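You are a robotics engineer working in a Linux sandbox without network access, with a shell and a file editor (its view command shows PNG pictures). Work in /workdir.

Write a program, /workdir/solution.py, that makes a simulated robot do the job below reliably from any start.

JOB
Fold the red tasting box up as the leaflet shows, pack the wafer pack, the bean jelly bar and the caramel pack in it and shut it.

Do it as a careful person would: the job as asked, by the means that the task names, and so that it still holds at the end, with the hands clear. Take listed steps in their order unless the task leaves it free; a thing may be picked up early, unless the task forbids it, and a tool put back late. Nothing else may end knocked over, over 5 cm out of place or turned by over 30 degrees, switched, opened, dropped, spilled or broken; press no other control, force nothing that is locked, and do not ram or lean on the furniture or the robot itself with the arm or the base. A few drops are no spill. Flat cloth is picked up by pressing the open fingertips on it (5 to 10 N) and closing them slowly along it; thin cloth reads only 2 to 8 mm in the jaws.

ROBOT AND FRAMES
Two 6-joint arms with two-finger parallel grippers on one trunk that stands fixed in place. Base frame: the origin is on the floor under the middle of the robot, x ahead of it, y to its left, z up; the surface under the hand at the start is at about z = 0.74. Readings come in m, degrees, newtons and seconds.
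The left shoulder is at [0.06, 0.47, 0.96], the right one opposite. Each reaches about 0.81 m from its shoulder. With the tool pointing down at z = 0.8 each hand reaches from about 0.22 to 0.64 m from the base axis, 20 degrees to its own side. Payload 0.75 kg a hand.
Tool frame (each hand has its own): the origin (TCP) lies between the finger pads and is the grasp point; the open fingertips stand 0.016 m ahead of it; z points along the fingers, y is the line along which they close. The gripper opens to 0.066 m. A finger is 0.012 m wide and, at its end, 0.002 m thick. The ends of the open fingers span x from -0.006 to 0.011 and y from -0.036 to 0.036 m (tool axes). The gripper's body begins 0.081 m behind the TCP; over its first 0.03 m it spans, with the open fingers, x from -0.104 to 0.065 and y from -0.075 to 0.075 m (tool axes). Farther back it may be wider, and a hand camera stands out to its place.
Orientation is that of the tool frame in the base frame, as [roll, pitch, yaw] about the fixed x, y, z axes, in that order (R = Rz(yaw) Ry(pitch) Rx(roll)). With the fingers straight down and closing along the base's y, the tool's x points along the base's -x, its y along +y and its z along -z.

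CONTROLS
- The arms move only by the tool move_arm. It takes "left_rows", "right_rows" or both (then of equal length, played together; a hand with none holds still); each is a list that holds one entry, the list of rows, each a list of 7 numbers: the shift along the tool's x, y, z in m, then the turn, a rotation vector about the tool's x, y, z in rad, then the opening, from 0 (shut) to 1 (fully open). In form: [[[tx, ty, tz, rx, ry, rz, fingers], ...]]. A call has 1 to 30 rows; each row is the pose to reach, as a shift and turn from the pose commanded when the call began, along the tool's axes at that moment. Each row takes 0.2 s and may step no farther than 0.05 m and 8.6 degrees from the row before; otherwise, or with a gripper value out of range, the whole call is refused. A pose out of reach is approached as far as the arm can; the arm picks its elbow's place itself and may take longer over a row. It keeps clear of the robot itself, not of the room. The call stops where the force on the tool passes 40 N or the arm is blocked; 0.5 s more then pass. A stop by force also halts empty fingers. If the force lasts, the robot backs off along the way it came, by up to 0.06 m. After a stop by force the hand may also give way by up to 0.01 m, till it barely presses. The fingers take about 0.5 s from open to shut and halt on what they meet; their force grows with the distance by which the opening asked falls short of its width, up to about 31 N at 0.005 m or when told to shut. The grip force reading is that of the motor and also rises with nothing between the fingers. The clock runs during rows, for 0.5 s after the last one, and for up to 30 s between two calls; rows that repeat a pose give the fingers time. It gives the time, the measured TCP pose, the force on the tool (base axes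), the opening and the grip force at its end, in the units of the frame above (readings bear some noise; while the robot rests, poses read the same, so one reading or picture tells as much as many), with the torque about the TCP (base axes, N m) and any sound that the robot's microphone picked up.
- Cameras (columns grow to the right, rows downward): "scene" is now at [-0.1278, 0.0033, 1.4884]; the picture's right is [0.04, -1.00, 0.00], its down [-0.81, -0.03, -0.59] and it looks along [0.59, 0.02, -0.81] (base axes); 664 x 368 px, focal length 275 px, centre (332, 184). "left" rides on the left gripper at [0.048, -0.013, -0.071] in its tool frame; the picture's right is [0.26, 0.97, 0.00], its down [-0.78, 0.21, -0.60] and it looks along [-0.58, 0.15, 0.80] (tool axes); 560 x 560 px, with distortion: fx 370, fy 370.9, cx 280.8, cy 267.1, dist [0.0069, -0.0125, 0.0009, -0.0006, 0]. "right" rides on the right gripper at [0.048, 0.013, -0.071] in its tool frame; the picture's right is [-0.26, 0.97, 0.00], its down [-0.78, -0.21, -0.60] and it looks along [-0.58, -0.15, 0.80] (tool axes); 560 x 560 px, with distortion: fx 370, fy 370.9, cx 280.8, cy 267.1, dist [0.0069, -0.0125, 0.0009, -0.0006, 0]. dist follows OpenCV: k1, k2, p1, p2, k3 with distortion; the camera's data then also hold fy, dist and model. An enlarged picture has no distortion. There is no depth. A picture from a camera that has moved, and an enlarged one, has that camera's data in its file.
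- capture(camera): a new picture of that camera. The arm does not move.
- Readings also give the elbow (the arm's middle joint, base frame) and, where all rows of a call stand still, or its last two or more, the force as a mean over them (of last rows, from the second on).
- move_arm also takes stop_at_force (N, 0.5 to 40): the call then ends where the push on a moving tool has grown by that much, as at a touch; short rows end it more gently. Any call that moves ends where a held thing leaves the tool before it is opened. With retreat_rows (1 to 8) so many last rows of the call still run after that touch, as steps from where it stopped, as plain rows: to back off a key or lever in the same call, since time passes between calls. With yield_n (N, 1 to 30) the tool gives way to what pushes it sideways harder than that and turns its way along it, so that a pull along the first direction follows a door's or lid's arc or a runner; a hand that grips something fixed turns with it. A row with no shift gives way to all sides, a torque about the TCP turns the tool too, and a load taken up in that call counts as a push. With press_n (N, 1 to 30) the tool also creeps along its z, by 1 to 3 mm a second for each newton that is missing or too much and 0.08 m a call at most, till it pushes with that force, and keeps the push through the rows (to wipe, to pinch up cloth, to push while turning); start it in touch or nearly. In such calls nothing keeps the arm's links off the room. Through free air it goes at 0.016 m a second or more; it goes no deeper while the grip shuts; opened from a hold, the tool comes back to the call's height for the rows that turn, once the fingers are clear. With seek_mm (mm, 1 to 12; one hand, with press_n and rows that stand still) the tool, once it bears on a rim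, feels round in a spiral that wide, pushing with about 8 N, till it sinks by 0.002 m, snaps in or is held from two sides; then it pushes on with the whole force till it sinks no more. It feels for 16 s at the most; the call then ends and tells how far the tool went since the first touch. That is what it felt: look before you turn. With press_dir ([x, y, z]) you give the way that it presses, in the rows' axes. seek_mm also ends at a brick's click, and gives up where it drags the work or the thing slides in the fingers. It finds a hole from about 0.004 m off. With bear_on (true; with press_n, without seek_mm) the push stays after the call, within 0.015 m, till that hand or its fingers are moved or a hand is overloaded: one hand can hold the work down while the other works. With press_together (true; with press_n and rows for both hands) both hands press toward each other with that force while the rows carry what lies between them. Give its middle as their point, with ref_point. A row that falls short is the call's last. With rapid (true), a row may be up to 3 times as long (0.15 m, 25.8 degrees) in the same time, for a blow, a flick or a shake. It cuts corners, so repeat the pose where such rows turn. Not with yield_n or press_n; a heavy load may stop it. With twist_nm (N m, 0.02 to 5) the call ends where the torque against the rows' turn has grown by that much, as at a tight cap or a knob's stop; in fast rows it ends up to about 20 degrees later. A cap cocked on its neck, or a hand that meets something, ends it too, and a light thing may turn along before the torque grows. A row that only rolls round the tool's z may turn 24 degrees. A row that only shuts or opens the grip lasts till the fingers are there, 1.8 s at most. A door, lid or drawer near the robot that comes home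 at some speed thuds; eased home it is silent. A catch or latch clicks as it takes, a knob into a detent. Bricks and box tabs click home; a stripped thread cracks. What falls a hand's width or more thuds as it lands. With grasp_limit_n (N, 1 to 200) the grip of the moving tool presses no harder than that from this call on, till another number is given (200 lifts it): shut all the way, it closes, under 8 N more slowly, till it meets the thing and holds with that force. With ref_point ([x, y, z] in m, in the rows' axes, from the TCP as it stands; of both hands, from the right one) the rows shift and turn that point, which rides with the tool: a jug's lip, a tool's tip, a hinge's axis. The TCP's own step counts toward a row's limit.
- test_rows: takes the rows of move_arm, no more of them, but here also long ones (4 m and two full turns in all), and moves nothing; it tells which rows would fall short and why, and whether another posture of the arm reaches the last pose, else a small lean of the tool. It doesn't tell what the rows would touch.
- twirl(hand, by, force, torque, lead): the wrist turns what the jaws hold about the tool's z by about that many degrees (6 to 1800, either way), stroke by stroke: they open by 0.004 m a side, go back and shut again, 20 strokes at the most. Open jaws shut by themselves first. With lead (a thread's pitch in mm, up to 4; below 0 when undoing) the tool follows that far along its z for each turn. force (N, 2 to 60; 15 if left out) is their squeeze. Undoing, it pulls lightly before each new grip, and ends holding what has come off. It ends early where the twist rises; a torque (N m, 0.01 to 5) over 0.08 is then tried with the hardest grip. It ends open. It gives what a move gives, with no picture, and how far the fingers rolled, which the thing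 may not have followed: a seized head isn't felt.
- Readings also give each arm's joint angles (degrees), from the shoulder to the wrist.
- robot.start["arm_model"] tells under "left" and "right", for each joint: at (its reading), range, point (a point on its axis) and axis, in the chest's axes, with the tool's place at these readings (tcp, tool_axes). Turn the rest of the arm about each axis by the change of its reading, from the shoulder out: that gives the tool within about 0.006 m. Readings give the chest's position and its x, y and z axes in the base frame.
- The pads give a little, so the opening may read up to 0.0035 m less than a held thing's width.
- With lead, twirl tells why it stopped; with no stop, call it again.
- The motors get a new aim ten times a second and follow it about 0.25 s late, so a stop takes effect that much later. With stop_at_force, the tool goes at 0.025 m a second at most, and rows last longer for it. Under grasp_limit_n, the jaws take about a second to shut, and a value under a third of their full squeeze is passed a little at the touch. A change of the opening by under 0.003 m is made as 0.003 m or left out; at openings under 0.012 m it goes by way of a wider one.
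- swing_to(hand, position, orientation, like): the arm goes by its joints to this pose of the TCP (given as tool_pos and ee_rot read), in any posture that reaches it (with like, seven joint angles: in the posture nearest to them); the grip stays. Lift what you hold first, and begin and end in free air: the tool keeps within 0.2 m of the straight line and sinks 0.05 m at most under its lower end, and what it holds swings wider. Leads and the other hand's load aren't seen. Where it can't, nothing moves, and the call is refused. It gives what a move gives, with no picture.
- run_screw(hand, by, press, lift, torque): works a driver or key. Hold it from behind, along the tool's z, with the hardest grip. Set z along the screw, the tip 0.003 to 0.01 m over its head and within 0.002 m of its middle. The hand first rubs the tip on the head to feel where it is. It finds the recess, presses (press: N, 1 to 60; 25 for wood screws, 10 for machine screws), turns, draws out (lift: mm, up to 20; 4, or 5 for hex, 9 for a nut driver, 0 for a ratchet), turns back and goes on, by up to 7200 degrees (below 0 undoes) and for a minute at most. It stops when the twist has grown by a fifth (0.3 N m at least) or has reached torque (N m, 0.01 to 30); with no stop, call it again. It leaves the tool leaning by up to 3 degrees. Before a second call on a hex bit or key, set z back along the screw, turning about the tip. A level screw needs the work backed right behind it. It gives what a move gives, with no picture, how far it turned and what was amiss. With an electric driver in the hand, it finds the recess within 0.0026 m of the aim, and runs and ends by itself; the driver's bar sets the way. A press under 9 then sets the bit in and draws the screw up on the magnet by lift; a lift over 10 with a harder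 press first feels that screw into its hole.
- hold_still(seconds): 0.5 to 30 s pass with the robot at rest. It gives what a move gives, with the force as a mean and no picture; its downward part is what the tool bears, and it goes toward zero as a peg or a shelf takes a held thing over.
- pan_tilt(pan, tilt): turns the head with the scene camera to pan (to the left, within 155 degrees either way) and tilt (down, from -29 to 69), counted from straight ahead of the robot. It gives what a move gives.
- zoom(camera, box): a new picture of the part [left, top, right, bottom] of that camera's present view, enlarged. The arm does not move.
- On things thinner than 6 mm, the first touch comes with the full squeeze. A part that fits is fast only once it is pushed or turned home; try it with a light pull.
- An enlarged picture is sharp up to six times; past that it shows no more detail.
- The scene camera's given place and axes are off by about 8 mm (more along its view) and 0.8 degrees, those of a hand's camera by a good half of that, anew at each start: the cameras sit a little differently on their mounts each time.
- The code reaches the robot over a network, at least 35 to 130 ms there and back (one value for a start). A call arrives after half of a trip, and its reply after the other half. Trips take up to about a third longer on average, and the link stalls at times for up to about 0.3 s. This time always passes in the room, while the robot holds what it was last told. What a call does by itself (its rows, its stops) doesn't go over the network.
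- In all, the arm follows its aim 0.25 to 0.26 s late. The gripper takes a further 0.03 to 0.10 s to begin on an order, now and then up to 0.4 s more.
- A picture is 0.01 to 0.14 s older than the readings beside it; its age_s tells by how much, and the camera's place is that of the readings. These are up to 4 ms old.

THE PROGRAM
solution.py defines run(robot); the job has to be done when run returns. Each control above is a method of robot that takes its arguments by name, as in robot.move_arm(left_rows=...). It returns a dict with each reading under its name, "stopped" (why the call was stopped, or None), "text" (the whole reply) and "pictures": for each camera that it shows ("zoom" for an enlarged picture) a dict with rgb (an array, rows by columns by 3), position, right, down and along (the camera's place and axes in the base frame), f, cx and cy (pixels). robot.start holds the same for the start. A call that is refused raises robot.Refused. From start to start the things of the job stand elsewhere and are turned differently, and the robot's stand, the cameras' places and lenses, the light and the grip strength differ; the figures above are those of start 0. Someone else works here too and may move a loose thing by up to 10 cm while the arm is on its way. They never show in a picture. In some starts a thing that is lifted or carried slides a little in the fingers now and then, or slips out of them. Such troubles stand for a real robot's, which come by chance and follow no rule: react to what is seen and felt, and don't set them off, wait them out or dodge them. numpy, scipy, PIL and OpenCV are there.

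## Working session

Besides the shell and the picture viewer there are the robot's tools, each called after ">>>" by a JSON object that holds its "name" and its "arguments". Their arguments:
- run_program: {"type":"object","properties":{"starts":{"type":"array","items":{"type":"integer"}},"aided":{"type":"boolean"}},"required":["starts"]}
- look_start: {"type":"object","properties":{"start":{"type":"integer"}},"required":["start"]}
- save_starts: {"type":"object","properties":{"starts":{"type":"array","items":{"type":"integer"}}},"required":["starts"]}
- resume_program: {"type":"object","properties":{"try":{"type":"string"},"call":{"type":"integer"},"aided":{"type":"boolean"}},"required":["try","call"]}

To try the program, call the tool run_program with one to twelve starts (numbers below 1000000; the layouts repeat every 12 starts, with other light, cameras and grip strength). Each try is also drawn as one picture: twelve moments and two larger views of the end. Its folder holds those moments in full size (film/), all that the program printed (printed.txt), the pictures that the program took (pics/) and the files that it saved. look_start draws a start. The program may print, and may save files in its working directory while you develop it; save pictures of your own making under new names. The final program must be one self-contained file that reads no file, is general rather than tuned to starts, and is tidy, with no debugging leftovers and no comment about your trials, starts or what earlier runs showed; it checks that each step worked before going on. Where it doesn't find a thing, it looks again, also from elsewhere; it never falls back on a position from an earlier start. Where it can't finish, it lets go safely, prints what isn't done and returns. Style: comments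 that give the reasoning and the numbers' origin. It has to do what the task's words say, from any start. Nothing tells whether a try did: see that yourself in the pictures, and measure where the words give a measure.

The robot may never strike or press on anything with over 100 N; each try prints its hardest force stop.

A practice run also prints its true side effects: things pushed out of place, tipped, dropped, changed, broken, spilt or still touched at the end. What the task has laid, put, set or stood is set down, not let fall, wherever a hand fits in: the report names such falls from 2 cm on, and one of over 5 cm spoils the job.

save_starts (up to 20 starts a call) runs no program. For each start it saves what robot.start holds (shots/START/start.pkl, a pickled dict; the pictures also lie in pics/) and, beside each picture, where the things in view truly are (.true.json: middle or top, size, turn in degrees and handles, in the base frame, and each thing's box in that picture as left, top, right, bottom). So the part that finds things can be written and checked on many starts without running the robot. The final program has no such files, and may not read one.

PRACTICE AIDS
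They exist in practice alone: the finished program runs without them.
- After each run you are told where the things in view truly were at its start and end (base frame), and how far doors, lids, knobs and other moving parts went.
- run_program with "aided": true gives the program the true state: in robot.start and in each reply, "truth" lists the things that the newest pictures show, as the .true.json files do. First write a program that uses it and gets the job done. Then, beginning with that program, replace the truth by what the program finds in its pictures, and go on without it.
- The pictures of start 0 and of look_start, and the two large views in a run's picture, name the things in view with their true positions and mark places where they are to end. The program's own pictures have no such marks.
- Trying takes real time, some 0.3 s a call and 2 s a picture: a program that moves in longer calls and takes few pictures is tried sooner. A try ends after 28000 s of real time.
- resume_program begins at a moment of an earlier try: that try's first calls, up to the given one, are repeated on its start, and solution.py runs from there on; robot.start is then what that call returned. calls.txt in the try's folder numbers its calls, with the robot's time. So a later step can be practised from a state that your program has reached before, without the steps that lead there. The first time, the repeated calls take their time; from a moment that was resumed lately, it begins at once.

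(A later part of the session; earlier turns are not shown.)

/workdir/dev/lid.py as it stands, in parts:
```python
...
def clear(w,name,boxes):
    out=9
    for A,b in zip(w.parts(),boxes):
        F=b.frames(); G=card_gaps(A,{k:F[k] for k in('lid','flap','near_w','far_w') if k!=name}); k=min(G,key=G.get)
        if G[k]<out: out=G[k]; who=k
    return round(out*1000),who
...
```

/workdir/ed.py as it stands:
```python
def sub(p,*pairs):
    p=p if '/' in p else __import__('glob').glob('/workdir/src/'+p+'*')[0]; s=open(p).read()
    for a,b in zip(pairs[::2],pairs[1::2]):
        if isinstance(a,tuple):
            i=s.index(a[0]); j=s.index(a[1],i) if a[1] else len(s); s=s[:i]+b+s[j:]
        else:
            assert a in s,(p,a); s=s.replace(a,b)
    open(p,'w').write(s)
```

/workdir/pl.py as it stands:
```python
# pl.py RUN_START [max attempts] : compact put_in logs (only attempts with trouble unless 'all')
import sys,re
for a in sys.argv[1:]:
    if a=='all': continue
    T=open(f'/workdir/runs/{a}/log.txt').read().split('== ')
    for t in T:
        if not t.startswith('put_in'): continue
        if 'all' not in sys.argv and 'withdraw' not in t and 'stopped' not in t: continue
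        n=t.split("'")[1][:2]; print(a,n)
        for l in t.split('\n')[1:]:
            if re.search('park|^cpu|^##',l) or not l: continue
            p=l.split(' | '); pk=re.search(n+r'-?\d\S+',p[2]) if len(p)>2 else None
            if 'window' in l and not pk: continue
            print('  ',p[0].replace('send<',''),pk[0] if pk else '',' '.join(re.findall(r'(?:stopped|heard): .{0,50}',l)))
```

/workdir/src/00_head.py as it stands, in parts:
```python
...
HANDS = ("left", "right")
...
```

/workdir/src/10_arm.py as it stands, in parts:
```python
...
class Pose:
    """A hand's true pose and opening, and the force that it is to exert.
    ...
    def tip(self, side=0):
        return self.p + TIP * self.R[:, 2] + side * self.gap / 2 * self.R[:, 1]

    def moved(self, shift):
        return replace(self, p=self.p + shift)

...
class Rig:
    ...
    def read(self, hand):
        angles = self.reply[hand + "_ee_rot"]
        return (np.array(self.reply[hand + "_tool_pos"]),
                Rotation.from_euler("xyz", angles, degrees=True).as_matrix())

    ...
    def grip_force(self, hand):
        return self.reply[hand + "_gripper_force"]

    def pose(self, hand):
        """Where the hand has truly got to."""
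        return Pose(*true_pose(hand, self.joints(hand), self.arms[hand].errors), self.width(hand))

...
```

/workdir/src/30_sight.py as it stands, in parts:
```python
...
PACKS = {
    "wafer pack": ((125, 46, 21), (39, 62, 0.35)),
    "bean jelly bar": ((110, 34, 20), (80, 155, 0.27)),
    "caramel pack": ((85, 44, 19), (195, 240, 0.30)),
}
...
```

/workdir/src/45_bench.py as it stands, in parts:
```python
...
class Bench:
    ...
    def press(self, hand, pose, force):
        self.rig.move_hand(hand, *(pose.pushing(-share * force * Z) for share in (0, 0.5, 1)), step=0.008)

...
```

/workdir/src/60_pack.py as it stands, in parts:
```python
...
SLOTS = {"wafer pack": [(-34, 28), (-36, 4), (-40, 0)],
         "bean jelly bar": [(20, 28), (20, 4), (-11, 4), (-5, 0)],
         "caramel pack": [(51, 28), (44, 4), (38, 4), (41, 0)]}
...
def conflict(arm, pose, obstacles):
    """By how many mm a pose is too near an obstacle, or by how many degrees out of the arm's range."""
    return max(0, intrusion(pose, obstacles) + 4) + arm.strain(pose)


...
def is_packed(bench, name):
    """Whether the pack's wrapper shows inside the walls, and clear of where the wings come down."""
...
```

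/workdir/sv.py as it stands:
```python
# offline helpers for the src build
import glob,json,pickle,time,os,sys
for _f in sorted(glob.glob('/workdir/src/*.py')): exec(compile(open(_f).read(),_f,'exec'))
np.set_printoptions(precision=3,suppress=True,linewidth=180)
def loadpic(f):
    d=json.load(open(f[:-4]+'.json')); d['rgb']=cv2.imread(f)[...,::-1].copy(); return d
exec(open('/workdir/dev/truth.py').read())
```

```bash
cd /workdir; cat > rf.py <<'EOF'
# rf.py GLOB: true front/rim/inner through raise_front and roll_front
import sys,glob,re
for d in sorted(sum((glob.glob('runs/'+a) for a in sys.argv[1:]),[])):
    try: T=open(d+'/log.txt').read().split('== ')
    except: continue
    out=[]; st=dict(fr=0,rim=0,**{'in':0})
    for t in T:
        if not t.startswith(('raise_front','roll_front')): continue
        out.append('|'+t[:2])
        for l in t.split('\n')[1:]:
            if l.startswith('##') or '|' not in l: continue
            for k,v in re.findall(r'\b(fr|rim|in)=(-?\d+)',l): st[k]=int(v)
            s=f"{st['fr']},{st['rim']},{st['in']}"
            if t.startswith('raise') and re.search('wait<|unpress',l): out.append(s)
            if t.startswith('roll') and out[-1]=='|ro' and 'roll_front R' in l: out.append(s)
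            if 'click' in l: out.append('C')
    if out: print(d[5:],' '.join(out))
EOF
python3 rf.py '06[013]*' '073*' '082*'; sed -n '/^def prise/,/^def fold_side/p' src/50_fold.py
```

```text
060_start102 |ra 0,16,16 91,38,17 50,19,7 |ro 90,98,58 C
060_start103 |ra 1,19,14 79,56,15 42,30,5 |ro 89,97,62 C
060_start104 |ra 0,16,18 75,53,30 40,28,14 |ro 89,97,61 C
060_start105 |ra 0,18,14 75,64,17 40,35,6 |ro 89,97,62 C
060_start106 |ra 0,19,15 85,46,18 46,24,7 |ro 89,97,61 C
060_start107 |ra 0,17,21 87,37,27 47,18,12 |ro 89,97,61 C
060_start108 |ra 1,17,15 81,54,17 44,29,6 |ro 89,97,61 C
060_start109 |ra 0,17,20 80,53,25 43,28,11 |ro 89,97,62 C
060_start110 |ra 0,17,19 91,34,18 49,17,9 |ro 90,98,60 C
060_start112 |ra 0,18,17 76,61,20 41,33,8 |ro 89,97,61 C
063_start206 |ra 0,15,22 90,28,30 50,13,14 |ro 89,97,62
063_start207 |ra 0,18,20 83,45,24 45,23,10 |ro 90,98,59 C
063_start213 |ra 1,15,15 71,65,17 38,35,7 |ro 58,101,10 |ro 44,107,9 |ro 43,108,8 |ro 39,110,9 |ro 45,108,8
063_start214 |ra 0,17,15 72,65,16 38,36,6 |ro 89,97,62 C
063_start215 |ra 0,19,16 79,57,18 42,30,6 |ro 90,98,60 C
063_start216 |ra 1,17,15 90,41,14 49,20,5 |ro 89,98,59 C
063_start217 |ra 0,17,18 91,33,14 50,16,7 |ro 90,98,58 C
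063_start218 |ra 0,20,14 79,59,14 42,31,3 |ro 89,97,61 C
063_start220 |ra 0,17,20 82,46,26 44,24,12 |ro 90,97,60 C
063_start221 |ra 0,16,15 72,63,19 38,34,8 |ro 89,97,62 C
063_start223 |ra 0,18,19 79,51,23 43,27,10 |ro 89,97,61 C
063_start224 |ra 0,16,17 77,55,24 41,30,10 |ro 89,97,62 C
073_start225 |ra 2,14,13 71,66,16 37,36,6 |ro 89,97,62 C
073_start226 |ra 3,14,14 74,62,17 40,34,6 |ro 90,98,60 C
073_start227 |ra 0,18,19 82,47,23 44,24,10 |ro 90,98,59 C
073_start228 |ra 0,18,20 80,51,25 43,27,11 |ro 90,98,59 C
073_start229 |ra 2,16,15 76,58,17 41,31,6 |ro 89,97,61 C
073_start230 |ra 0,16,18 74,58,25 39,31,11 |ro 89,97,62 C
073_start232 |ra 0,20,15 89,41,16 48,21,6 |ro 90,98,60 C
073_start233 |ra 0,17,17 74,61,24 39,33,10 |ro 89,97,62 C
073_start234 |ra 0,19,18 91,38,18 50,19,7 |ro 90,98,58 C
073_start235 |ra 0,16,15 75,61,19 39,33,8 |ro 90,98,59 |ro 87,61,91 C
073_start236 |ra 0,16,17 76,55,22 41,29,9 |ro 90,97,60 C
082_start237 |ra 0,18,18 85,44,24 46,22,10 |ro 90,98,58 C
082_start238 |ra 0,21,15 76,63,14 40,34,3 |ro 90,98,60 C
082_start239 |ra 1,16,15 76,63,16 40,34,5 |ro 89,97,61 C
082_start240 |ra 0,18,16 91,36,17 50,18,7 |ro 90,98,58 C
082_start241 |ra 0,21,15 91,44,12 50,23,3 |ro 90,98,60 C
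082_start242 |ra 2,15,15 79,53,20 42,28,7 |ro 90,98,58 |ro 88,86,62 C
082_start243 |ra 0,16,17 80,50,23 43,26,10 |ro 89,97,62 C
082_start244 |ra 3,14,13 74,62,17 40,33,6 |ro 89,97,62 C
082_start245 |ra 2,14,14 73,62,19 39,33,7 |ro 89,97,61 C
082_start246 |ra 0,16,15 75,57,22 40,31,9 |ro 89,97,61 C
082_start247 |ra 0,19,15 73,65,17 39,35,6 |ro 89,97,62 C
082_start248 |ra 0,14,24 80,17,64 43,6,34 |ro 65,5,52 |ro 63,5,51 |ro 90,17,132 |ro 84,21,111 |ro 84,20,113
def prise(bench, hand, pad, start, top, push, turn):
    """Lift a flat panel by the friction of a fingertip on its cut edge; return its new rest.

    No fingertip gets under card that lies flat. The crease resists with 3 to 5 N at the
    edge, which takes a push of 13 to 16 N along the panel, and even so the tip slips off
    at 25 to 30 degrees. The set that remains is enough for a deeper seat the next time.
    """
    rig, seat, inward = bench.rig, pad.at(start), -pad.outward
    square, share, goal = 4, 0, 0.75
    bench.braced(hand, [pad.at(start, 4, 3), pad.at(start, 3).pushing(-5 * Z)]
                 + [seat.pushing(part * push * inward - 4 * Z) for part in (0.2, 0.6, 1)], step=0.01)
    low, rise = rig.pose(hand).tip(pad.side)[2], (pad.edge(top)[0] - pad.edge(start)[0])[2]

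    def carried(angles, lengthwise, square):
        risen = pad.slope(angles) - pad.slope(start)
        return pad.carried(start, angles, turn * min(30, risen)).pushing(pad.force(angles, lengthwise, square))

    # Under this push the panel buckles about as readily as the arm gives way, so the height
    # has to be felt for, and briskly, as the tip creeps. The gripper reads half of the push.
    for _ in range(5):
        push += 2 * (rig.grip_force(hand) < 0.4 * min(push, 16) and push < 19)
        bench.braced(hand, [carried(between(start, top, goal), push, square)], step=0.007, turn=8)
        before, share = share, (rig.pose(hand).tip(pad.side)[2] - low) / rise
        if share > 0.82 or rig.grip_force(hand) < 2:
            break
        square += np.clip(8 * (goal - share - 0.1), 0, 3)
        goal = max(goal + 0.1, share + 0.3)
    held = rig.grip_force(hand) > 2
    reached = between(start, top, np.clip(share if held else before, 0, 1.2))
    rig.wait(4)
    rest = sprung_back(start, reached)
    way = steps(reached, rest, 7)
    pushes = held * np.linspace(0.7 * push, 2, len(way))
    eased = [carried(angles, lengthwise, 0) for angles, lengthwise in zip(way, pushes)]
    bench.braced(hand, eased + [eased[-1].moved(-0.008 * inward).pushing(0), pad.at(rest, 8, 4)], turn=8)
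    return rest


def sweep(bench, hand, pad, start, stages, seconds, most_push=14, last_push=3.5):
    """Push a panel that stands off the table through these stages, and ease it back."""
    slope = pad.slope(start)
    # While the panel is low, only friction keeps its edge on the pad.
    push = min(most_push, np.interp(slope, (8, 20, 60), (14, 7, 2)))
    bench.braced(hand, [pad.at(start, 10), pad.at(start, 3).pushing(-3 * (slope < 12) * Z),
                        pad.at(start).pushing(-push * pad.outward)], step=0.01)
    way = [angles for a, b in zip([start, *stages], stages) for angles in steps(a, b, 8)]
    path = [pad.at(a).pushing(pad.force(a, np.interp(pad.slope(a), (20, 70), (push, 0)), 3.5)) for a in way]
    bench.braced(hand, path + [path[-1].pushing(pad.force(way[-1], 0, last_push))])
    bench.rig.wait(seconds)
    free = pad.slope(sprung_back(start, way[-1])) - 12
    back = [angles for angles in way[::-1] if pad.slope(angles) > free]
    # The jaws open a little, or the robot would take the load's end for a lost grip.
    bench.braced(hand, [pad.at(angles, wider=4) for angles in back] + [pad.at(back[-1], 6, up, 4) for up in (0, 30)])


# ---------------------------------------------------------------- the leaflet's steps

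def sign_of(panel):
    return -1 if panel.startswith("near") else 1


def fold_side(bench, side):
```

```bash
cd /workdir; cat > rp.py <<'EOF'
import sys,glob,re
for d in sorted(sum((glob.glob('runs/'+a) for a in sys.argv[1:]),[])):
    try: T=open(d+'/log.txt').read().split('== ')
    except: continue
    out=[]; st=dict(fr=0,rim=0,**{'in':0})
    for t in T:
        if not t.startswith('raise_front'): continue
        for l in t.split('\n')[1:]:
            if l.startswith('##') or '|' not in l: continue
            for k,v in re.findall(r'\b(fr|rim|in)=(-?\d+)',l): st[k]=int(v)
            m=re.search(r'R e(\S+) w\S+ g(\S+)',l)
            if 'wait<prise' in l: out.append(f"W {st['rim']},{st['in']}"); break
            if 'braced' in l: out.append(f"g{m[2]}:{st['rim']},{st['in']}")
    if out: print(d[5:],' '.join(out))
EOF
python3 rp.py '060*' '063*' '073*' '082*'
```

```text
060_start102 g7.2:0,0 g8.1:11,11 g7.8:16,16 W 16,16
060_start103 g6.3:0,0 g6.6:10,10 g7.4:15,14 W 19,14
060_start104 g8.0:0,0 g8.2:10,10 g8.2:14,14 g7.5:16,17 W 16,18
060_start105 g6.6:0,0 g7.4:12,12 g7.7:14,14 W 18,14
060_start106 g7.0:0,0 g7.0:11,11 g7.3:16,15 W 19,15
060_start107 g7.8:0,0 g8.0:11,11 g8.0:16,15 g8.1:17,20 W 17,21
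060_start108 g8.1:0,0 g7.3:11,10 g6.8:14,14 W 17,15
060_start109 g7.3:0,0 g7.5:11,11 g8.0:14,14 g7.8:17,18 W 17,20
060_start110 g6.8:0,0 g7.9:11,10 g7.8:15,15 g8.1:17,18 W 17,19
060_start112 g8.0:0,0 g7.7:10,10 g7.2:12,12 g7.2:15,15 W 18,17
063_start206 g7.6:0,0 g7.2:10,10 g7.4:12,12 g8.1:15,15 g9.0:15,20 W 15,22
063_start207 g6.7:0,0 g8.0:11,11 g6.8:13,13 g7.6:18,18 W 18,20
063_start213 g6.9:0,0 g7.3:10,10 g7.5:12,12 g7.2:13,13 W 15,15
063_start214 g6.6:0,0 g7.3:10,10 g7.2:12,12 g7.3:14,14 W 17,15
063_start215 g7.3:0,0 g7.3:11,10 g6.7:14,13 g6.8:18,15 W 19,16
063_start216 g6.5:0,0 g7.4:10,10 g7.5:14,14 W 17,15
063_start217 g6.0:0,0 g7.5:9,9 g7.9:11,11 g7.8:12,12 g8.0:17,16 W 17,18
063_start218 g6.5:0,0 g7.1:11,11 g7.4:15,14 W 20,14
063_start220 g7.7:0,0 g7.9:11,11 g7.6:14,13 g8.0:17,18 W 17,20
063_start221 g7.9:0,0 g7.6:11,10 g6.8:14,14 W 16,15
063_start223 g7.9:0,0 g7.6:11,10 g7.4:14,14 g7.4:18,18 W 18,19
063_start224 g7.8:0,0 g7.0:10,10 g7.6:12,12 g7.2:16,16 W 16,17
073_start225 g6.0:0,0 g7.2:10,10 g6.6:14,13 W 14,13
073_start226 g6.5:0,0 g6.8:10,10 g7.4:14,13 W 14,14
073_start227 g7.2:0,0 g7.5:11,10 g7.5:14,14 g7.4:18,17 W 18,19
073_start228 g8.0:0,0 g7.2:10,10 g7.1:13,13 g7.2:18,17 W 18,20
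073_start229 g7.1:0,0 g7.0:10,10 g6.5:14,14 W 16,15
073_start230 g8.4:0,0 g7.0:10,10 g7.6:12,11 g7.7:15,14 g8.4:16,16 W 16,18
073_start232 g7.7:0,0 g7.6:12,11 g6.9:15,15 W 20,15
073_start233 g6.0:0,0 g7.3:10,10 g7.7:12,12 g8.0:17,16 W 17,17
073_start234 g6.2:0,0 g7.6:11,10 g7.1:14,14 g7.1:19,17 W 19,18
073_start235 g7.6:0,0 g7.1:11,10 g6.7:14,14 W 16,15
073_start236 g7.5:0,0 g8.0:10,10 g7.6:12,12 g7.7:14,14 g8.5:16,16 W 16,17
082_start237 g7.3:0,0 g8.4:11,10 g7.7:13,13 g7.7:18,18 W 18,18
082_start238 g6.7:0,0 g7.1:11,11 g7.4:15,15 W 21,15
082_start239 g6.6:0,0 g8.0:10,10 g7.2:14,13 W 16,15
082_start240 g7.4:0,0 g7.5:10,10 g7.4:12,12 g7.3:18,16 W 18,16
082_start241 g6.2:0,0 g7.0:10,10 g7.1:13,13 g7.3:15,15 W 21,15
082_start242 g6.5:0,0 g7.2:11,10 g6.9:14,14 W 15,15
082_start243 g7.8:0,0 g7.9:12,12 g8.0:16,16 W 16,17
082_start244 g5.5:0,0 g7.1:11,10 g7.0:14,13 W 14,13
082_start245 g6.5:0,0 g7.2:10,10 g7.1:13,13 W 14,14
082_start246 g6.5:0,0 g8.0:11,11 g8.0:16,15 W 16,15
082_start247 g7.8:0,0 g7.0:9,8 g7.4:12,11 g7.3:16,15 W 19,15
082_start248 g10.1:0,0 g7.4:10,10 g8.2:12,12 g8.8:15,15 g9.0:15,15 g9.7:15,21 W 14,24
```

```bash
cd /workdir; sed -n '/^def fold_side/,/^def raise_front/p' src/50_fold.py; grep -n "prise(" src/*.py; for s in 242 241 247; do echo $s; sed -n '/== fold_side/,/== fold_ear/p' runs/082_start$s/log.txt | grep -E "^##|stopped" | cut -c1-140 | tr '\n' ';'; echo; done
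```

```text
def fold_side(bench, side):
    """Take a side up in three strokes: off the table, halfway, and as far as its ears let it.

    In one long stroke the edge would ride up the pad, till the finger pushed the wall's foot.
    """
    box, s = bench.box, sign_of(side)
    # The scene camera cannot tell 25 from 50 degrees on the far side; starting low suits both.
    start = {side: box[side] if box[side] > 65 else np.clip(box[side], 0, 22)}
    # The hands lean apart, each toward its own shoulder. The holder is as near to the
    # line of the push as they allow, since a hard push turns a box that is held beside it.
    hand, v, camera = ("left", 40, -box.R[:, 1]) if s > 0 else ("right", 0, box.R[:, 1])
    pad = Pad(box, side, (140.8 * s, v), s * X, camera, 15)
    holder = pressing(box, -35 * s, v - s * (25 if box[side] < 20 else 50), -camera, 33, 0.04)
    bench.enter_holding(hand, pad.at(start, 10, 12), holder, np.interp(box[side], (3.5, 20), (21, 16)))
    if box[side] < 3.5:
        bench.expect({side: 6})
        prise(bench, hand, pad, start, {side: 24}, 16, 0.25)
    elif box[side] < 20:
        bench.expect({side: 36})
        sweep(bench, hand, pad, start, [{side: 83}], 3)
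    else:
        bench.expect({side: 86, side.replace("side", "back ear"): -10, side.replace("side", "front ear"): -10})
        sweep(bench, hand, pad, start, [{side: 148}], 25, last_push=7.5 + 0.5 * s)
    bench.unpress(OTHER[hand])


def fold_ear(bench, ear):
    """Pinch an ear and turn it in. Its side is held upright by the same grip."""
    box, s = bench.box, sign_of(ear)
    side = ear.split()[0] + " side"
    if "back" in ear:
        hand, k, lean = "left", 1, 0
        holder = on_rim(box) if box["front"] > 80 else pressing(box, 0, -60, box.R[:, 1], 33, 0.04)
    else:
        # The lean keeps the right wrist clear of the trunk; the holder has the back ears behind it.
        hand, k, lean, holder = "right", -1, 8, pressing(box, 0, 48, -box.R[:, 1], 20, 0.02)
    pinch = Pinch(ear, (138 * s, 114 * k, 0), toward(-s * X, k * Y, lean), -k * Z)
    # The wrist's roll ends 12 degrees outward; the closing fingers draw in an ear that is farther.
    start, top, rest = ({side: 88, ear: angle} for angle in (max(box[ear], -12), 147, at_rest(147)))
    first = pinch.at(box.folded(start), 0.05)
    bench.expect(rest)
    bench.enter_holding(hand, first.backed(0.025), holder, 10)
    bench.grip(hand, first, 20)
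    bench.bend(hand, pinch, box, start, top, rest, 8)
    bench.release(hand, back=0.024)
    bench.unpress(OTHER[hand])


def front_at(*angles):
    return dict(zip(("front", "rim", "inner"), angles))


def front_holder(box):
    return pressing(box, 0, 62, -box.R[:, 1], 15, 0.02)


def raise_front(bench):
src/50_fold.py:55:def prise(bench, hand, pad, start, top, push, turn):
src/50_fold.py:132:        prise(bench, hand, pad, start, {side: 24}, 16, 0.25)
src/50_fold.py:182:        start = prise(bench, "right", pad, start, front_at(0, 19, 18), 13, 0.7)
242
135 send<braced L e1,1,-1 w40.6 g0.3 F1 R e14,-1,11 w45.2 g0.0 F10 | 437,26,1.0 N=9 stopped: stopped in row 2 (left hand): the force on the ;## 144 fold_side>434,27,0.9 N=9;## 159 fold_side>442,31,0.7 N=39;## 169 shift>432,23,0.7 ;## 184 fold_side>434,25,0.8 N=87 nb=-14 nf=-15;## 195 shift>355,36,-0.1 ;## 213 fold_side>358,39,0.8 F=5;## 228 fold_side>354,41,2.8 F=45 ERR F+9;## 243 fold_side>354,44,3.0 F=93 fb=-33 ff=-32;## 254 shift>377,14,0.3 ;
241
## 131 fold_side>429,13,1.0 N=6;## 146 fold_side>433,15,0.7 N=37;## 161 fold_side>433,16,0.9 N=90 nb=-26 nf=-26;## 172 shift>355,40,-0.0 ;## 190 fold_side>352,41,1.7 ;## 207 fold_side>350,43,2.8 ;## 217 shift>354,39,0.5 ;## 232 fold_side>353,43,1.7 F=40;## 247 fold_side>353,43,1.9 F=88 fb=-16 ff=-16;## 258 shift>377,13,0.0 ;
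247
## 149 fold_side>437,20,2.7 N=6;## 159 shift>432,21,1.7 ;## 174 fold_side>436,23,1.7 N=41;## 189 fold_side>436,26,1.8 N=89 nb=-21 nf=-22;## 200 shift>356,40,0.4 ;## 218 fold_side>356,41,1.5 ;## 235 fold_side>354,43,2.6 ;## 250 fold_side>351,44,3.8 F=40;## 261 shift>354,42,0.6  ERR F+4;## 276 fold_side>353,43,1.4 F=88 fb=-15 ff=-15;## 287 shift>377,16,0.8 ;
```

```bash
cd /workdir; python3 pl.py 082_start243 all | grep -v "swing<\|come_over [LR]" | cut -c1-150 | sed -n '12,100p'; grep "^## .*put_in" runs/082_start243/log.txt | cut -c1-60
```

```text
   470 withdraw R e1,0,0 w61.4 g0.0 F4  
   471 withdraw R e1,0,1 w61.4 g0.2 F6  
082_start243 be
   481 put_in R e0,0,0 w53.4 g0.0 F3  
   482 grip R e0,-1,-1 w53.4 g0.0 F3  
   483 grip R e-2,-1,-3 w33.9 g3.6 F3  
   484 put_in R e0,1,-1 w33.9 g3.4 F7 be412,-192,42,-24 
   485 put_in R e1,-1,-1 w33.9 g3.0 F10 be410,-142,85,92 
   487 put_in R e1,3,6 w33.9 g2.6 F5 be402,21,50,92 
   488 set_down R e-3,-3,-7 w33.9 g3.6 F18 be373,14,13,92 
   489 set_down R e-1,0,-4 w33.9 g4.8 F11 be375,17,13,92 
   490 set_down R e1,0,2 w38.9 g0.0 F5 be375,18,13,92 
082_start243 ca
   500 put_in L e-1,0,0 w63.7 g0.0 F3  
   501 grip L e-1,1,-1 w63.7 g0.0 F3  
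   502 grip L e-4,2,-3 w43.8 g6.9 F6 ca487,400,10,-10 
   503 put_in L e-1,1,0 w43.7 g6.9 F7 ca490,400,43,-10 
   504 put_in L e-4,0,-8 w43.5 g6.1 F14 ca526,76,99,-88t4 
   505 window<has_moved ca526,76,98,-88t4 
   506 put_in L e1,0,6 w43.5 g6.2 F3 ca432,16,49,-88 
   507 set_down L e2,1,0 w43.5 g6.4 F20 ca423,16,19,-88 
   508 set_down L e3,1,-2 w43.8 g6.9 F8 ca425,17,12,-88 
   509 set_down L e2,1,2 w48.6 g0.1 F15 ca425,17,12,-88 
082_start243 wa
   518 enter L e1,1,-1 w13.8 g0.1 F3 R e-1,-3,0 w3.7 g0.1 F4  
   520 press R e0,-2,0 w2.2 g0.0 F25  
   521 press L e-4,6,-10 w13.8 g0.1 F3  
   522 slide L e7,10,-10 w13.8 g0.1 F11  
   523 slide L e6,8,-9 w13.8 g0.0 F11  
   524 unpress L e-2,-3,2 w13.8 g0.0 F6 wa318,14,13,93 
   525 unpress R e2,2,2 w13.8 g0.0 F5 wa319,14,13,93 
082_start243 wa
   537 put_in R e-2,2,-1 w40.6 g0.1 F3  
   538 grip R e-2,1,-1 w40.6 g0.0 F4  
   539 grip R e-2,-1,-6 w0.0 g0.7 F2 wa318,14,13,93 
   540 withdraw R e-1,-3,-6 w65.8 g0.0 F13 wa308,13,13,93 
   541 withdraw R e1,0,0 w65.8 g0.0 F5  
082_start243 wa
   547 from_above R e-2,1,-1 w65.8 g0.0 F15  
   548 from_above<inspect  
   549 from_above R e-1,1,1 w65.8 g0.0 F14  
   550 from_above<inspect  
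   551 from_above R e1,0,-1 w65.8 g0.1 F17  
   552 from_above<inspect  
   558 enter L e1,1,-2 w13.8 g0.0 F3 R e1,-1,-2 w3.7 g0.1 F3  
   560 press R e-1,-1,1 w2.2 g0.2 F16 wa308,13,13,94 
   561 press L e-4,6,-9 w13.8 g0.1 F3  
   562 slide L e6,10,-7 w13.8 g0.0 F10  
   563 slide L e5,9,-8 w13.8 g0.0 F11  
   564 unpress L e-2,-2,2 w13.8 g0.1 F5  
   565 unpress R e-1,2,3 w13.8 g0.1 F8  
082_start243 wa
   573 from_above R e-1,0,0 w65.9 g0.1 F8  
   574 from_above<inspect  
   575 from_above R e0,0,1 w65.9 g0.1 F15  
   576 from_above<inspect  
   577 from_above R e1,-1,0 w65.9 g0.1 F17  
   578 from_above<inspect  
   585 put_in R e4,11,33 w65.9 g0.0 F3 wa311,20,13,93 stopped: stopped in row 1 (right hand): the force on the to
   586 withdraw R e0,0,0 w65.9 g0.1 F7  
   587 withdraw R e-1,2,-2 w65.9 g0.2 F6  
082_start243 wa
   593 from_above R e-2,0,0 w65.9 g0.1 F16  
   594 from_above<inspect  
   595 from_above R e-1,1,1 w65.9 g0.1 F16  
   596 from_above<inspect  
   597 from_above R e0,0,1 w65.9 g0.1 F17  
   598 from_above<inspect  
   604 enter L e1,2,0 w13.8 g0.0 F4 R e0,-3,-2 w4.0 g0.0 F5  
   606 press R e1,0,1 w2.6 g0.1 F17 wa311,21,13,93 
   607 press L e-2,6,-9 w13.9 g0.2 F5  
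   608 slide L e4,9,-9 w13.8 g0.1 F9 wa312,21,13,93 
   609 slide L e5,7,-9 w13.8 g0.0 F10  
   610 unpress L e-2,-1,1 w13.8 g0.1 F5  
   611 unpress R e0,1,2 w14.1 g0.1 F6  
082_start243 wa
   619 from_above R e-2,2,-1 w65.8 g0.1 F4  
   620 from_above<inspect  
   621 from_above R e-1,1,2 w65.8 g0.0 F15  
   622 from_above<inspect  
   623 from_above R e0,-2,1 w65.8 g0.0 F18  
   624 from_above<inspect  
   631 put_in R e-1,0,0 w65.9 g0.5 F4 wa313,21,13,93 
   632 grip R e-1,0,-1 w65.9 g0.5 F4  
   633 grip R e-1,-3,-3 w48.6 g5.3 F5 wa314,21,14,93 
   634 put_in R e3,-2,-2 w49.3 g6.0 F8 wa318,21,44,93 
   635 put_in R e1,0,-2 w49.9 g4.4 F17 wa317,27,70,92t5 
   637 put_in R e2,-2,-3 w30.6 g0.1 F3 wa325,24,13,96 
   638 set_down R e1,-3,0 w9.3 g0.1 F12 wa325,24,13,96 
## 463 put_in>384,16,2.1 
## 474 put_in>384,15,2.0 
## 493 put_in>385,16,2.1 
## 512 put_in>385,16,2.0 
## 530 put_in>385,17,2.3 
## 544 put_in>371,15,2.8 
## 570 put_in>372,16,2.9 
## 590 put_in>375,23,2.6 
## 616 put_in>375,23,2.7 
## 645 put_in>373,33,0.3 bk=32
## 671 put_in>373,33,0.4 
## 698 put_in>373,33,0.3 
```

```bash
cd /workdir; sed -n 1,62p src/20_box.py; sed -n '/^def shut/,$p' src/50_fold.py
```

```text
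# ---------------------------------------------------------------- the box

# The blank's cutting pattern, measured on rectified pictures. Its frame has the origin in
# the middle of the floor, v toward the lid and u across; "near" is the side at -u.
def symmetric(half):
    return half + mirrored(half)


def mirrored(outline):
    return [(-u, v) for u, v in outline[::-1]]


HALF_CARD = 1.5     # the card is 3 mm thick
SIDE = [(91.5, -78.2), (140.8, -78.2), (140.8, 78.2), (91.5, 78.2)]
BACK_EAR = [(95, 78.2), (138.8, 78.2), (138.8, 113.3), (129, 133.3), (95, 133.3)]
FRONT_EAR = [(95, -78.2), (95, -137.8), (129, -137.8), (138.8, -118.5), (138.8, -78.2)]
WING = [(87.1, 136.7), (94.6, 138), (103.5, 143.3), (111.6, 152.7), (120.5, 166.7), (128, 181),
        (128, 260.3), (87.1, 276.3)]
INNER_WALL = [(32.5, -183.8), (34.5, -186.6), (66.5, -186.6), (68.5, -183.8), (86.5, -183.8), (89, -137.5)]
SLOT = [(32, -77.7), (69, -77.7), (69, -72.7), (32, -72.7)]
# name: the panel that it hangs on, a point on the crease, the axis it folds about, its outline
PANELS = {
    "floor": (None, None, None, symmetric([(91.5, -81.5), (91.5, 81.5)])),
    "near side": ("floor", (-91.5, 0), Y, mirrored(SIDE)),
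    "far side": ("floor", (91.5, 0), -Y, SIDE),
    "near back ear": ("near side", (0, 78.2), X, mirrored(BACK_EAR)),
    "far back ear": ("far side", (0, 78.2), X, BACK_EAR),
    "near front ear": ("near side", (0, -78.2), -X, mirrored(FRONT_EAR)),
    "far front ear": ("far side", (0, -78.2), -X, FRONT_EAR),
    "front": ("floor", (0, -81.5), -X, symmetric([(93, -130.6), (93, -81.5)])),
    "rim": ("front", (0, -130.6), -X, symmetric([(89.3, -137.5), (89.3, -130.6)])),
    "inner": ("rim", (0, -137.5), -X, symmetric(INNER_WALL)),
    "back": ("floor", (0, 81.5), X, symmetric([(92, 81.5), (92, 130.6)])),
    "lid": ("back", (0, 130.6), X, symmetric([(87.4, 130.6), (87.4, 283.6)])),
    "near wing": ("lid", (-87.1, 0), Y, mirrored(WING)),
    "far wing": ("lid", (87.1, 0), -Y, WING),
    "flap": ("lid", (0, 283.6), X, symmetric([(82.3, 283.6), (70.6, 324)])),
}
CREASES = list(PANELS)[1:]
# The angles that the front wall, once its tabs are home, holds these creases at.
LOCKED_TRAY = {"near side": 89.5, "far side": 89.5, "near front ear": 89.5, "far front ear": 89.5,
               "front": 89.5, "rim": 80.5, "inner": 98.5}


def at_rest(bent_to):
    """The angle that a crease springs back to: it yields at 12 degrees and, held for some
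    seconds, keeps 63 % of the rest. An upright wall has to be bent to about 145 degrees."""
    return max(0.0, 0.63 * (bent_to - 12))


class Box:
    """The floor's pose and the angle of each crease (0 is flat)."""

    def __init__(self, x, y, yaw, angles=None):
        self.p = np.array([x, y, TABLE + HALF_CARD * MM])
        self.R = turned(Z, yaw)
        self.angles = dict(angles or dict.fromkeys(CREASES, 0.0))

    @property
    def place(self):
        return np.array([*self.p[:2], np.degrees(np.arctan2(self.R[1, 0], self.R[0, 0]))])

def shut(bench):
    """Push the lid over with the left hand, then tuck the flap in and press with the right.

    The flap has been left short of upright on purpose: sprung against the front wall,
    it is what keeps the lid down.
    """
    box, rig = bench.box, bench.rig
    U, V, _ = box.R.T

    def pushing_over(angles, out=0):
        # The fingertips slide down the lid as it comes over, to leave its end to the other hand.
        state, R = box.folded(angles), tool(toward(-Z, -V, 40), -U)
        v = np.interp(angles["back"] + angles["lid"], (100, 150), (264, 199))
        if sprung and angles["back"] < 90:
            # Its wings lie on the back ears, and ride over them only if it is pushed at the hinge.
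            v = 140
        pose = against(Pose.with_tip(state.at(0, v, 0, "lid"), R, 0.05), 1, state, "lid")
        return pose.moved(-out * MM * state.frames()["lid"][0][:, 2])

    def tucking(lid, flap):
        # One fingertip is on the lid and one on the flap, with their crease between them.
        state = box.folded({"back": 90, "lid": lid, "flap": flap})
        upper, lower = state.at(0, 272.6, -HALF_CARD, "lid"), state.at(0, 306.6, -HALF_CARD, "flap")
        R = tool(np.cross(upper - lower, U) * -np.sign(np.cross(upper - lower, U)[2]), upper - lower)
        return Pose.with_tip(lower, R, np.linalg.norm(upper - lower), -1)

    def closing(lid, tilt, gap):
        # The lower finger swings clear of the flap and of the front wall.
        state = box.folded({"back": 90, "lid": lid})
        return Pose.with_tip(state.at(0, 271, -HALF_CARD, "lid"), tool(toward(-Z, V, tilt), V), gap, 1)

    # The lid's crease gives way only once the back wall stands against its ears.
    start, flap, sprung = angles_of(box, ("back", "lid")), min(box["flap"], 85), box["lid"] > 25
    stages = [{"back": 89, "lid": min(start["lid"], 48)}, {"back": 90, "lid": max(8, min(start["lid"], 50))},
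              {"back": 90, "lid": 63}]
    way = [angles for a, b in zip([start, *stages], stages) for angles in steps(a, b, 5)]
    rim = on_rim(box)
    bench.enter_holding("left", pushing_over(start, 12).moved(0.03 * Z), rim, 10)
    bench.expect({"back": 88, "lid": 94, "flap": 86})
    rig.move_hand("left", pushing_over(start, 12), *map(pushing_over, way))
    rig.move_hand("right", rim, rim.backed(0.03), rim.backed(0.03).moved(0.05 * Z - 0.02 * V).opened(0.02),
                  tucking(62, flap).backed(0.03), tucking(62, flap).backed(0.008), tucking(65, flap), turn=5)
    # With the lid held by the right hand, the left goes to hold the box at its back edge.
    free, back_edge = pushing_over(way[-1], 15), pressing(box, 0, 82, -V, 26, height=48.4)
    rig.move_hand("left", free, free.moved(0.06 * V), back_edge.moved(0.012 * Z))
    rig.settle("left")
    bench.press("left", back_edge, 12)
    for lid, flap, force in ((66, flap + 12, 1.5), (68, 95, 2.5), (70, 110, 3), (74, 110, 3), (79, 106, 3)):
        rig.move_hand("right", *[tucking(lid, flap).pushing(force * V)] * 2, turn=4)
    for pose, force in ((closing(82, 35, 0.028), 1.5), (closing(85, 15, 0.045), 3),
                        (closing(90, 15, 0.045), 5), (closing(91, 15, 0.045), 9)):
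        rig.move_hand("right", *[pose.pushing(-force * Z)] * 2, turn=5)
    rig.wait(20)
    bench.unpress("left")
    bench.unpress("right")
```

```bash
cd /workdir; python3 - <<'EOF'
exec(open('sv.py').read())
d='runs/082_start243'
L=pickle.load(open(d+'/log.pkl','rb')); M=pickle.load(open(d+'/marks.pkl','rb'))
for n,c,g,r in L:
    if n in(521,522,523,539,561,562,585,607,608,633):
        for h in HANDS:
            P=Pose(**g[h]); 
            if P.p[2]<0.85: print(n,h,np.round((P.tip()-[0,0,.74])*1000),np.round(P.R[:,2],2),np.round(P.R[:,1],2),round(P.gap*1000))
        print('   ',[(t['name'][:2],t['centre']) for t in r.get('truth',[]) if t['name'] in PACKS])
EOF
sed -n '/def find_pack/,$p' src/30_sight.py; ls runs/082_start243/pics | sed -n '1,400p' | awk -F_ '$1>=510 && $1<=517' | tr '\n' ' '
```

```text
521 left [327.  15.  48.] [ 0.01 -0.37 -0.93] [ 1.    0.04 -0.  ] 14
521 right [442. -58.  55.] [-0.03  0.71 -0.71] [-0.03  0.71  0.71] 4
    [('wa', [0.318, 0.014, 0.753]), ('be', [0.374, 0.018, 0.753]), ('ca', [0.425, 0.017, 0.752])]
522 left [332.  17.  48.] [ 0.01 -0.37 -0.93] [ 1.    0.04 -0.  ] 14
522 right [442. -58.  55.] [-0.03  0.71 -0.71] [-0.03  0.71  0.71] 4
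    [('wa', [0.318, 0.014, 0.753]), ('be', [0.374, 0.018, 0.753]), ('ca', [0.425, 0.017, 0.752])]
523 left [349.  17.  48.] [ 0.01 -0.37 -0.93] [ 1.    0.04 -0.  ] 14
523 right [442. -58.  55.] [-0.03  0.71 -0.71] [-0.03  0.71  0.71] 4
    [('wa', [0.318, 0.014, 0.753]), ('be', [0.374, 0.018, 0.753]), ('ca', [0.425, 0.017, 0.752])]
539 right [326.  16.  32.] [ 0.  0. -1.] [-1.   -0.04  0.  ] 0
    [('wa', [0.318, 0.014, 0.753]), ('be', [0.374, 0.019, 0.753]), ('ca', [0.425, 0.018, 0.752])]
561 left [313.  15.  38.] [ 0.02 -0.37 -0.93] [1.   0.05 0.  ] 14
561 right [430. -58.  55.] [-0.03  0.71 -0.71] [-0.03  0.71  0.71] 4
    [('wa', [0.308, 0.013, 0.753]), ('be', [0.363, 0.018, 0.753]), ('ca', [0.414, 0.018, 0.752])]
562 left [320.  16.  38.] [ 0.02 -0.37 -0.93] [1.   0.05 0.  ] 14
562 right [430. -58.  55.] [-0.03  0.71 -0.71] [-0.03  0.71  0.71] 4
    [('wa', [0.308, 0.013, 0.753]), ('be', [0.363, 0.018, 0.753]), ('ca', [0.414, 0.018, 0.752])]
585 right [312.  15.  18.] [-0.05  0.07 -1.  ] [-1.   -0.08  0.04] 66
    [('wa', [0.311, 0.02, 0.753]), ('be', [0.367, 0.025, 0.753]), ('ca', [0.418, 0.024, 0.752])]
607 left [317.  23.  37.] [ 0.02 -0.37 -0.93] [1.   0.05 0.  ] 14
607 right [434. -50.  55.] [-0.03  0.71 -0.71] [-0.03  0.71  0.71] 4
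    [('wa', [0.311, 0.021, 0.753]), ('be', [0.367, 0.025, 0.753]), ('ca', [0.418, 0.025, 0.752])]
608 left [324.  24.  37.] [ 0.02 -0.37 -0.93] [1.   0.05 0.  ] 14
608 right [434. -50.  55.] [-0.03  0.71 -0.71] [-0.03  0.71  0.71] 4
    [('wa', [0.312, 0.021, 0.753]), ('be', [0.367, 0.025, 0.753]), ('ca', [0.418, 0.025, 0.752])]
633 right [316.  22.  22.] [-0.05 -0.02 -1.  ] [-1.   -0.08  0.05] 0
    [('wa', [0.314, 0.021, 0.754]), ('be', [0.375, 0.026, 0.753]), ('ca', [0.426, 0.027, 0.752])]
    def find_pack(self, name, has_fallen):
        """Look at each patch of the pack's colour enlarged, then at all the table, then from the hands."""
        spots = [spot for spot, _ in sighted(self.overview(), name)]
        tiles = [np.array([x, y, TABLE]) for y in np.arange(-0.35, 0.7, 0.25) for x in np.arange(0.32, 0.8, 0.12)]
        for spot in [] if has_fallen else spots + tiles:
            view = self.zoom(spot, 0.2)
            for _, pixels in sighted(view, name):
                pack = is_whole(view, pixels) and fit_pack([(view, pixels)], name)
                if pack:
                    return pack
        # The hands' cameras also see behind the walls and the raised lid.
        hidden = [np.array([x, y, TABLE]) for x, y in ((0.37, 0), (0.52, 0.25), (0.37, 0.4), (0.4, -0.25))]
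        for spot in spots + hidden:
            pack = self.inspect(name, spot)
            if pack:
                return pack
        raise Hitch(f"the {name} is not in sight")


514_zoom.json 514_zoom.png 515_zoom.json 515_zoom.png 516_zoom.json 516_zoom.png 517_zoom.json 517_zoom.png 
```

```bash
cd /workdir; python3 - <<'EOF'
import glob,re
for d in sorted(glob.glob('runs/082*')):
    T=open(d+'/log.txt').read().split('== '); out=[]
    for t in T:
        if t.startswith('fold_side') and 'wait<prise' in t:
            s='N' if 'near' in t.split('\n')[0] else 'F'; h='R' if s=='N' else 'L'
            pre=t.split('wait<prise')[0]; g=re.findall(rf'braced.*?{h} e\S+ w\S+ g(\S+)',pre); a=re.findall(rf'\b{s}=(-?\d+)',pre)
            out.append(f"{s} {'/'.join(g)} >{a[-1] if a else 0}")
    print(d[-3:],' | '.join(out))
EOF
```

```text
237 N 7.9/7.3/7.4/8.9 >20 | F 6.9/7.9/8.3/7.3 >21
238 N 8.2/6.9/7.3 >21 | F 7.3/7.0/7.6/7.4/7.6 >22
239 N 8.2/7.0/8.6 >20 | F 7.0/7.4/7.4/7.1/6.8 >21
240 N 8.4/7.7/6.9 >20 | F 7.6/7.8/7.9/7.3/8.0 >20
241 N 6.8/7.6/7.5/7.5/8.4 >22 | F 8.5/7.4/7.6/7.8/7.3 >21 | F 9.2/7.6/8.1/7.6 >21
242 N 8.2/7.1/7.7/7.4/8.7 >21 | F 6.5/7.7/7.8/7.8/6.5 >20
243 N 7.4/7.2/8.3 >20 | F 7.6/8.5/7.8/7.9/7.0 >23
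244 N 8.8/7.9/7.6 >22 | F 8.1/7.5/7.8/7.6/6.8 >24
245 N 8.4/7.2/7.7/7.8 >22 | F 6.2/8.6/8.6/8.4/8.0 >22
246 N 7.9/7.4/7.3/7.7/8.5 >21 | F 6.9/8.0/7.6/7.7/7.4 >21
247 N 7.8/7.5/7.7 >22 | F 6.5/7.6/8.1/7.7/7.2 >20 | F 8.2/7.5/8.3/8.0 >23
248 N 7.5/8.4/7.8 >23 | F 7.7/8.3/8.3/7.8 >23
```

```bash
cd /workdir; cat > /tmp/e3.py <<'EOF'
import sys; sys.path.insert(0,'/workdir')
from ed import sub
sub('50',
'    square, share, goal = 4, 0, 0.75\n','    square, share, goal, most_push = 4, 0, 0.75, 1.08 * push\n',
'''        square += np.clip(8 * (goal - share - 0.1), 0, 3)
''','''        push -= np.clip(2 * rig.grip_force(hand) - most_push, 0, 3)
        square += np.clip(8 * (goal - share - 0.1), 0, 3)
''')
sub('60',
'(20, 4), (-11, 4), (-5, 0)]','(20, 4), (-8, 4), (-3, 0)]',
'''    # The wings come down 85 mm from the middle. The near wall hides that place, so the
    # pack's far edge has to tell; the colour test puts it up to 5 mm too near.
    return width - 85 < np.percentile(u[near], 99) < 79 and np.percentile(np.abs(v[near]), 99) < 80
''','''    # The wings come down 85 mm from the middle. The near wall hides that place, so the
    # pack's far edge has to tell; the colour test puts it up to 5 mm too near.
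    far_edge = np.percentile(u[near], 99)
    if name in bench.fallen and abs(far_edge - width / 2 - SLOTS[name][-1][0]) > 10:
        return False
    return width - 87 < far_edge < 79 and np.percentile(np.abs(v[near]), 99) < 80
''',
'''    """Whether the pack's wrapper shows inside the walls, and clear of where the wings come down."""''',
'''    """Whether the pack's wrapper shows inside the walls, clear of the wings and, after a slip, in its slot."""''',
'''    bench.press(hand, touch, 6)
''','''    # The height of a half hidden pack is uncertain; fingers that sink under their push have not met it yet.
    for _ in range(4):
        bench.press(hand, touch, 6)
        sunk = touch.p[2] - bench.rig.pose(hand).p[2]
        if sunk < 0.006:
            break
        touch = touch.moved(-sunk * Z)
''',
'''    bench.made_room = is_level and is_inside and conflict(arm, grip, obstacles) > 4 and not bench.made_room
    if bench.made_room:
''','''    if is_level and is_inside and (abs(pack.R[:, 0] @ box.R[:, 1]) > 0.98 or conflict(arm, grip, obstacles) > 4):
''',
'''    """Set a pack down in its slot; or, where the fingers have no room to grip it, only slide it clear."""''',
'''    """Set a pack down in its slot; or only slide it, if that will do or the fingers have no room to grip it."""''')
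sub('45','''        self.made_room = False  # whether a pack in the box has just been slid clear for the fingers
''','')
sub('70',
'''        # A pack that has fallen in is taken up again and set down, if eight tries can get at it.
        for tries in range(13):
            if is_packed(bench, name) and (name not in bench.fallen or tries > 8):
                break
''','''        for tries in range(13):
            if tries == 8:
                # A pack that has slipped and still is not in its slot may lie anywhere in the box.
                bench.fallen.discard(name)
            if is_packed(bench, name):
                break
''')
EOF
python3 /tmp/e3.py; grep -n made_room src/*.py dev/*.py; grep "^## " runs/082_start248/log.txt | sed -n '18,24p' | cut -c1-50;  sed -n '/^def sighted/,/^class Eye/p' src/30_sight.py
```

```text
## 361 roll_front>381,20,-0.8  ERR rim+13 in-11
## 386 roll_front>381,16,0.3 F=88 rim=51 in=61 ERR
## 402 roll_front>389,6,0.1 rim=37 ERR nf-5 rim+12
## 418 roll_front>388,3,0.6  ERR nf-5 rim+14 in-11
def sighted(view, name):
    """Each patch of this pack's colour that is in reach: its place and its pixels, the largest first."""
    found = [(view.on_plane(pixels.mean(axis=0), TABLE + 0.02), pixels) for pixels in patches(view, name)]
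    return sorted(((spot, pixels) for spot, pixels in found if is_in_reach(spot)), key=lambda s: -len(s[1]))


def is_whole(view, pixels):
    return pixels.min() > 3 and np.all(pixels.max(axis=0) < np.array(view.rgb.shape[1::-1]) - 4)


class Eye:
```

```bash
cd /workdir; sed -i 's/return width - 87 < far_edge/return width - 86 < far_edge/' src/60_pack.py; grep -B3 "== raise_front" runs/082_start248/log.txt | cut -c1-60; ./mk2 resume=082_start243:512:4-5 resume=082_start248:306:2-2
```

```text
306 window<zoom | 379,18,-1.2 
## 306 fold_ear>377,18,-1.1 ff=85
cpu 6
== raise_front ()
2155 lines
```

>>> {"name": "resume_program", "arguments": {"try": "082_start248", "call": 306, "aided": true}}

```text
start 248: the program ran to its end; ended at 660 s after 44 calls; force stops 0; side effects: none; picture: runs/083_start248/film.png
truly, at the start (base frame, m): red tasting box middle [0.419, 0.088, 0.741], turned 32.0 degrees; wafer pack middle [0.517, -0.252, 0.75], turned 23.0 degrees; red tasting box inside top [0.418, 0.09, 0.743], turned 32.0 degrees; bean jelly bar middle [0.332, -0.246, 0.75], turned 10.0 degrees; caramel pack middle [0.497, 0.413, 0.749], turned 17.0 degrees; red tasting box back wall middle [0.362, 0.178, 0.741], turned to -0.0 degrees (shut 90.0, open 0.0); red tasting box left back ear middle [0.264, 0.116, 0.741], turned to 0.0 degrees (shut 90.0, open 0.0); red tasting box lid middle [0.308, 0.264, 0.741], turned to -0.0 degrees (shut 90.0, open 0.0); red tasting box left side middle [0.321, 0.026, 0.741], turned to 0.0 degrees (shut 90.0, open 0.0); red tasting box left lid wing middle [0.217, 0.21, 0.741], turned to 0.0 degrees (shut 90.0, open 0.0); red tasting box right back ear middle [0.461, 0.239, 0.741], turned to 0.0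 degrees (shut 90.0, open 0.0); red tasting box left front ear middle [0.378, -0.065, 0.741], turned to -0.0 degrees (shut 90.0, open 0.0); red tasting box right lid wing middle [0.396, 0.323, 0.741], turned to 0.0 degrees (shut 90.0, open 0.0); red tasting box right side middle [0.517, 0.15, 0.741], turned to 0.0 degrees (shut 90.0, open 0.0); red tasting box front wall middle [0.476, -0.002, 0.741], turned to -0.0 degrees (shut 90.0, open 0.0); red tasting box lid flap middle [0.257, 0.345, 0.741], turned to 0.0 degrees (shut 90.0, open 0.0)
truly, at the end (base frame, m): red tasting box middle [0.381, 0.016, 0.741], turned -2.0 degrees; wafer pack middle [0.517, -0.252, 0.75], turned 23.0 degrees; red tasting box inside top [0.381, 0.017, 0.743], turned -2.0 degrees; bean jelly bar middle [0.332, -0.246, 0.75], turned 10.0 degrees; caramel pack middle [0.497, 0.413, 0.749], turned 17.0 degrees; short divider middle [0.307, -0.47, 0.762], turned -90.0 degrees; short divider middle [0.343, -0.47, 0.762], turned -90.0 degrees; short divider middle [0.379, -0.47, 0.762], turned -90.0 degrees; short divider stand middle [0.343, -0.47, 0.748], turned -90.0 degrees; clear cover middle [0.52, -0.47, 0.775], turned -90.0 degrees; red tasting box lid flap middle [0.389, 0.319, 0.742], turned to 0.1 degrees (shut 90.0, open 0.0); red tasting box left lid wing middle [0.281, 0.229, 0.742], turned to 0.3 degrees (shut 90.0, open 0.0); red tasting box lid middle [0.387, 0.223, 0.742], turned to -0.1 degrees (shut 90.0, open 0.0); long divider middle [0.317, -0.76, 0.762], turned -90.0 degrees; long divider middle [0.353, -0.76, 0.762], turned -90.0 degrees; long divider stand middle [0.335, -0.76, 0.748], turned -90.0 degrees
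truly, parts that move: red tasting box back wall turns from 90 (shut) to 0 (open) degrees: -0 at the start, -0.7 to 1.2 on the way, 0.1 at the end; red tasting box left back ear turns from 90 (shut) to 0 (open) degrees: 0 at the start, -37.8 to 147.2 on the way, 85 at the end; red tasting box lid turns from 90 (shut) to 0 (open) degrees: -0 at the start, -0.3 to 0.1 on the way, -0.1 at the end; red tasting box left side turns from 90 (shut) to 0 (open) degrees: 0 at the start, 0 to 149 on the way, 89.9 at the end; red tasting box left lid wing turns from 90 (shut) to 0 (open) degrees: 0 at the start, 0 to 0.4 on the way, 0.3 at the end; red tasting box right back ear turns from 90 (shut) to 0 (open) degrees: 0 at the start, -27.9 to 146.7 on the way, 84.4 at the end; red tasting box left front ear turns from 90 (shut) to 0 (open) degrees: -0 at the start, -37.9 to 145.7 on the way, 89.6 at the end; red tasting box right lid wing turns from 90 (shut) to 0 (open) degrees: 0 at the start, 0 to 0.2 on the way, 0.2 at the end
resume 306 583.2
The box is folded, packed and shut.
extra: {}
```

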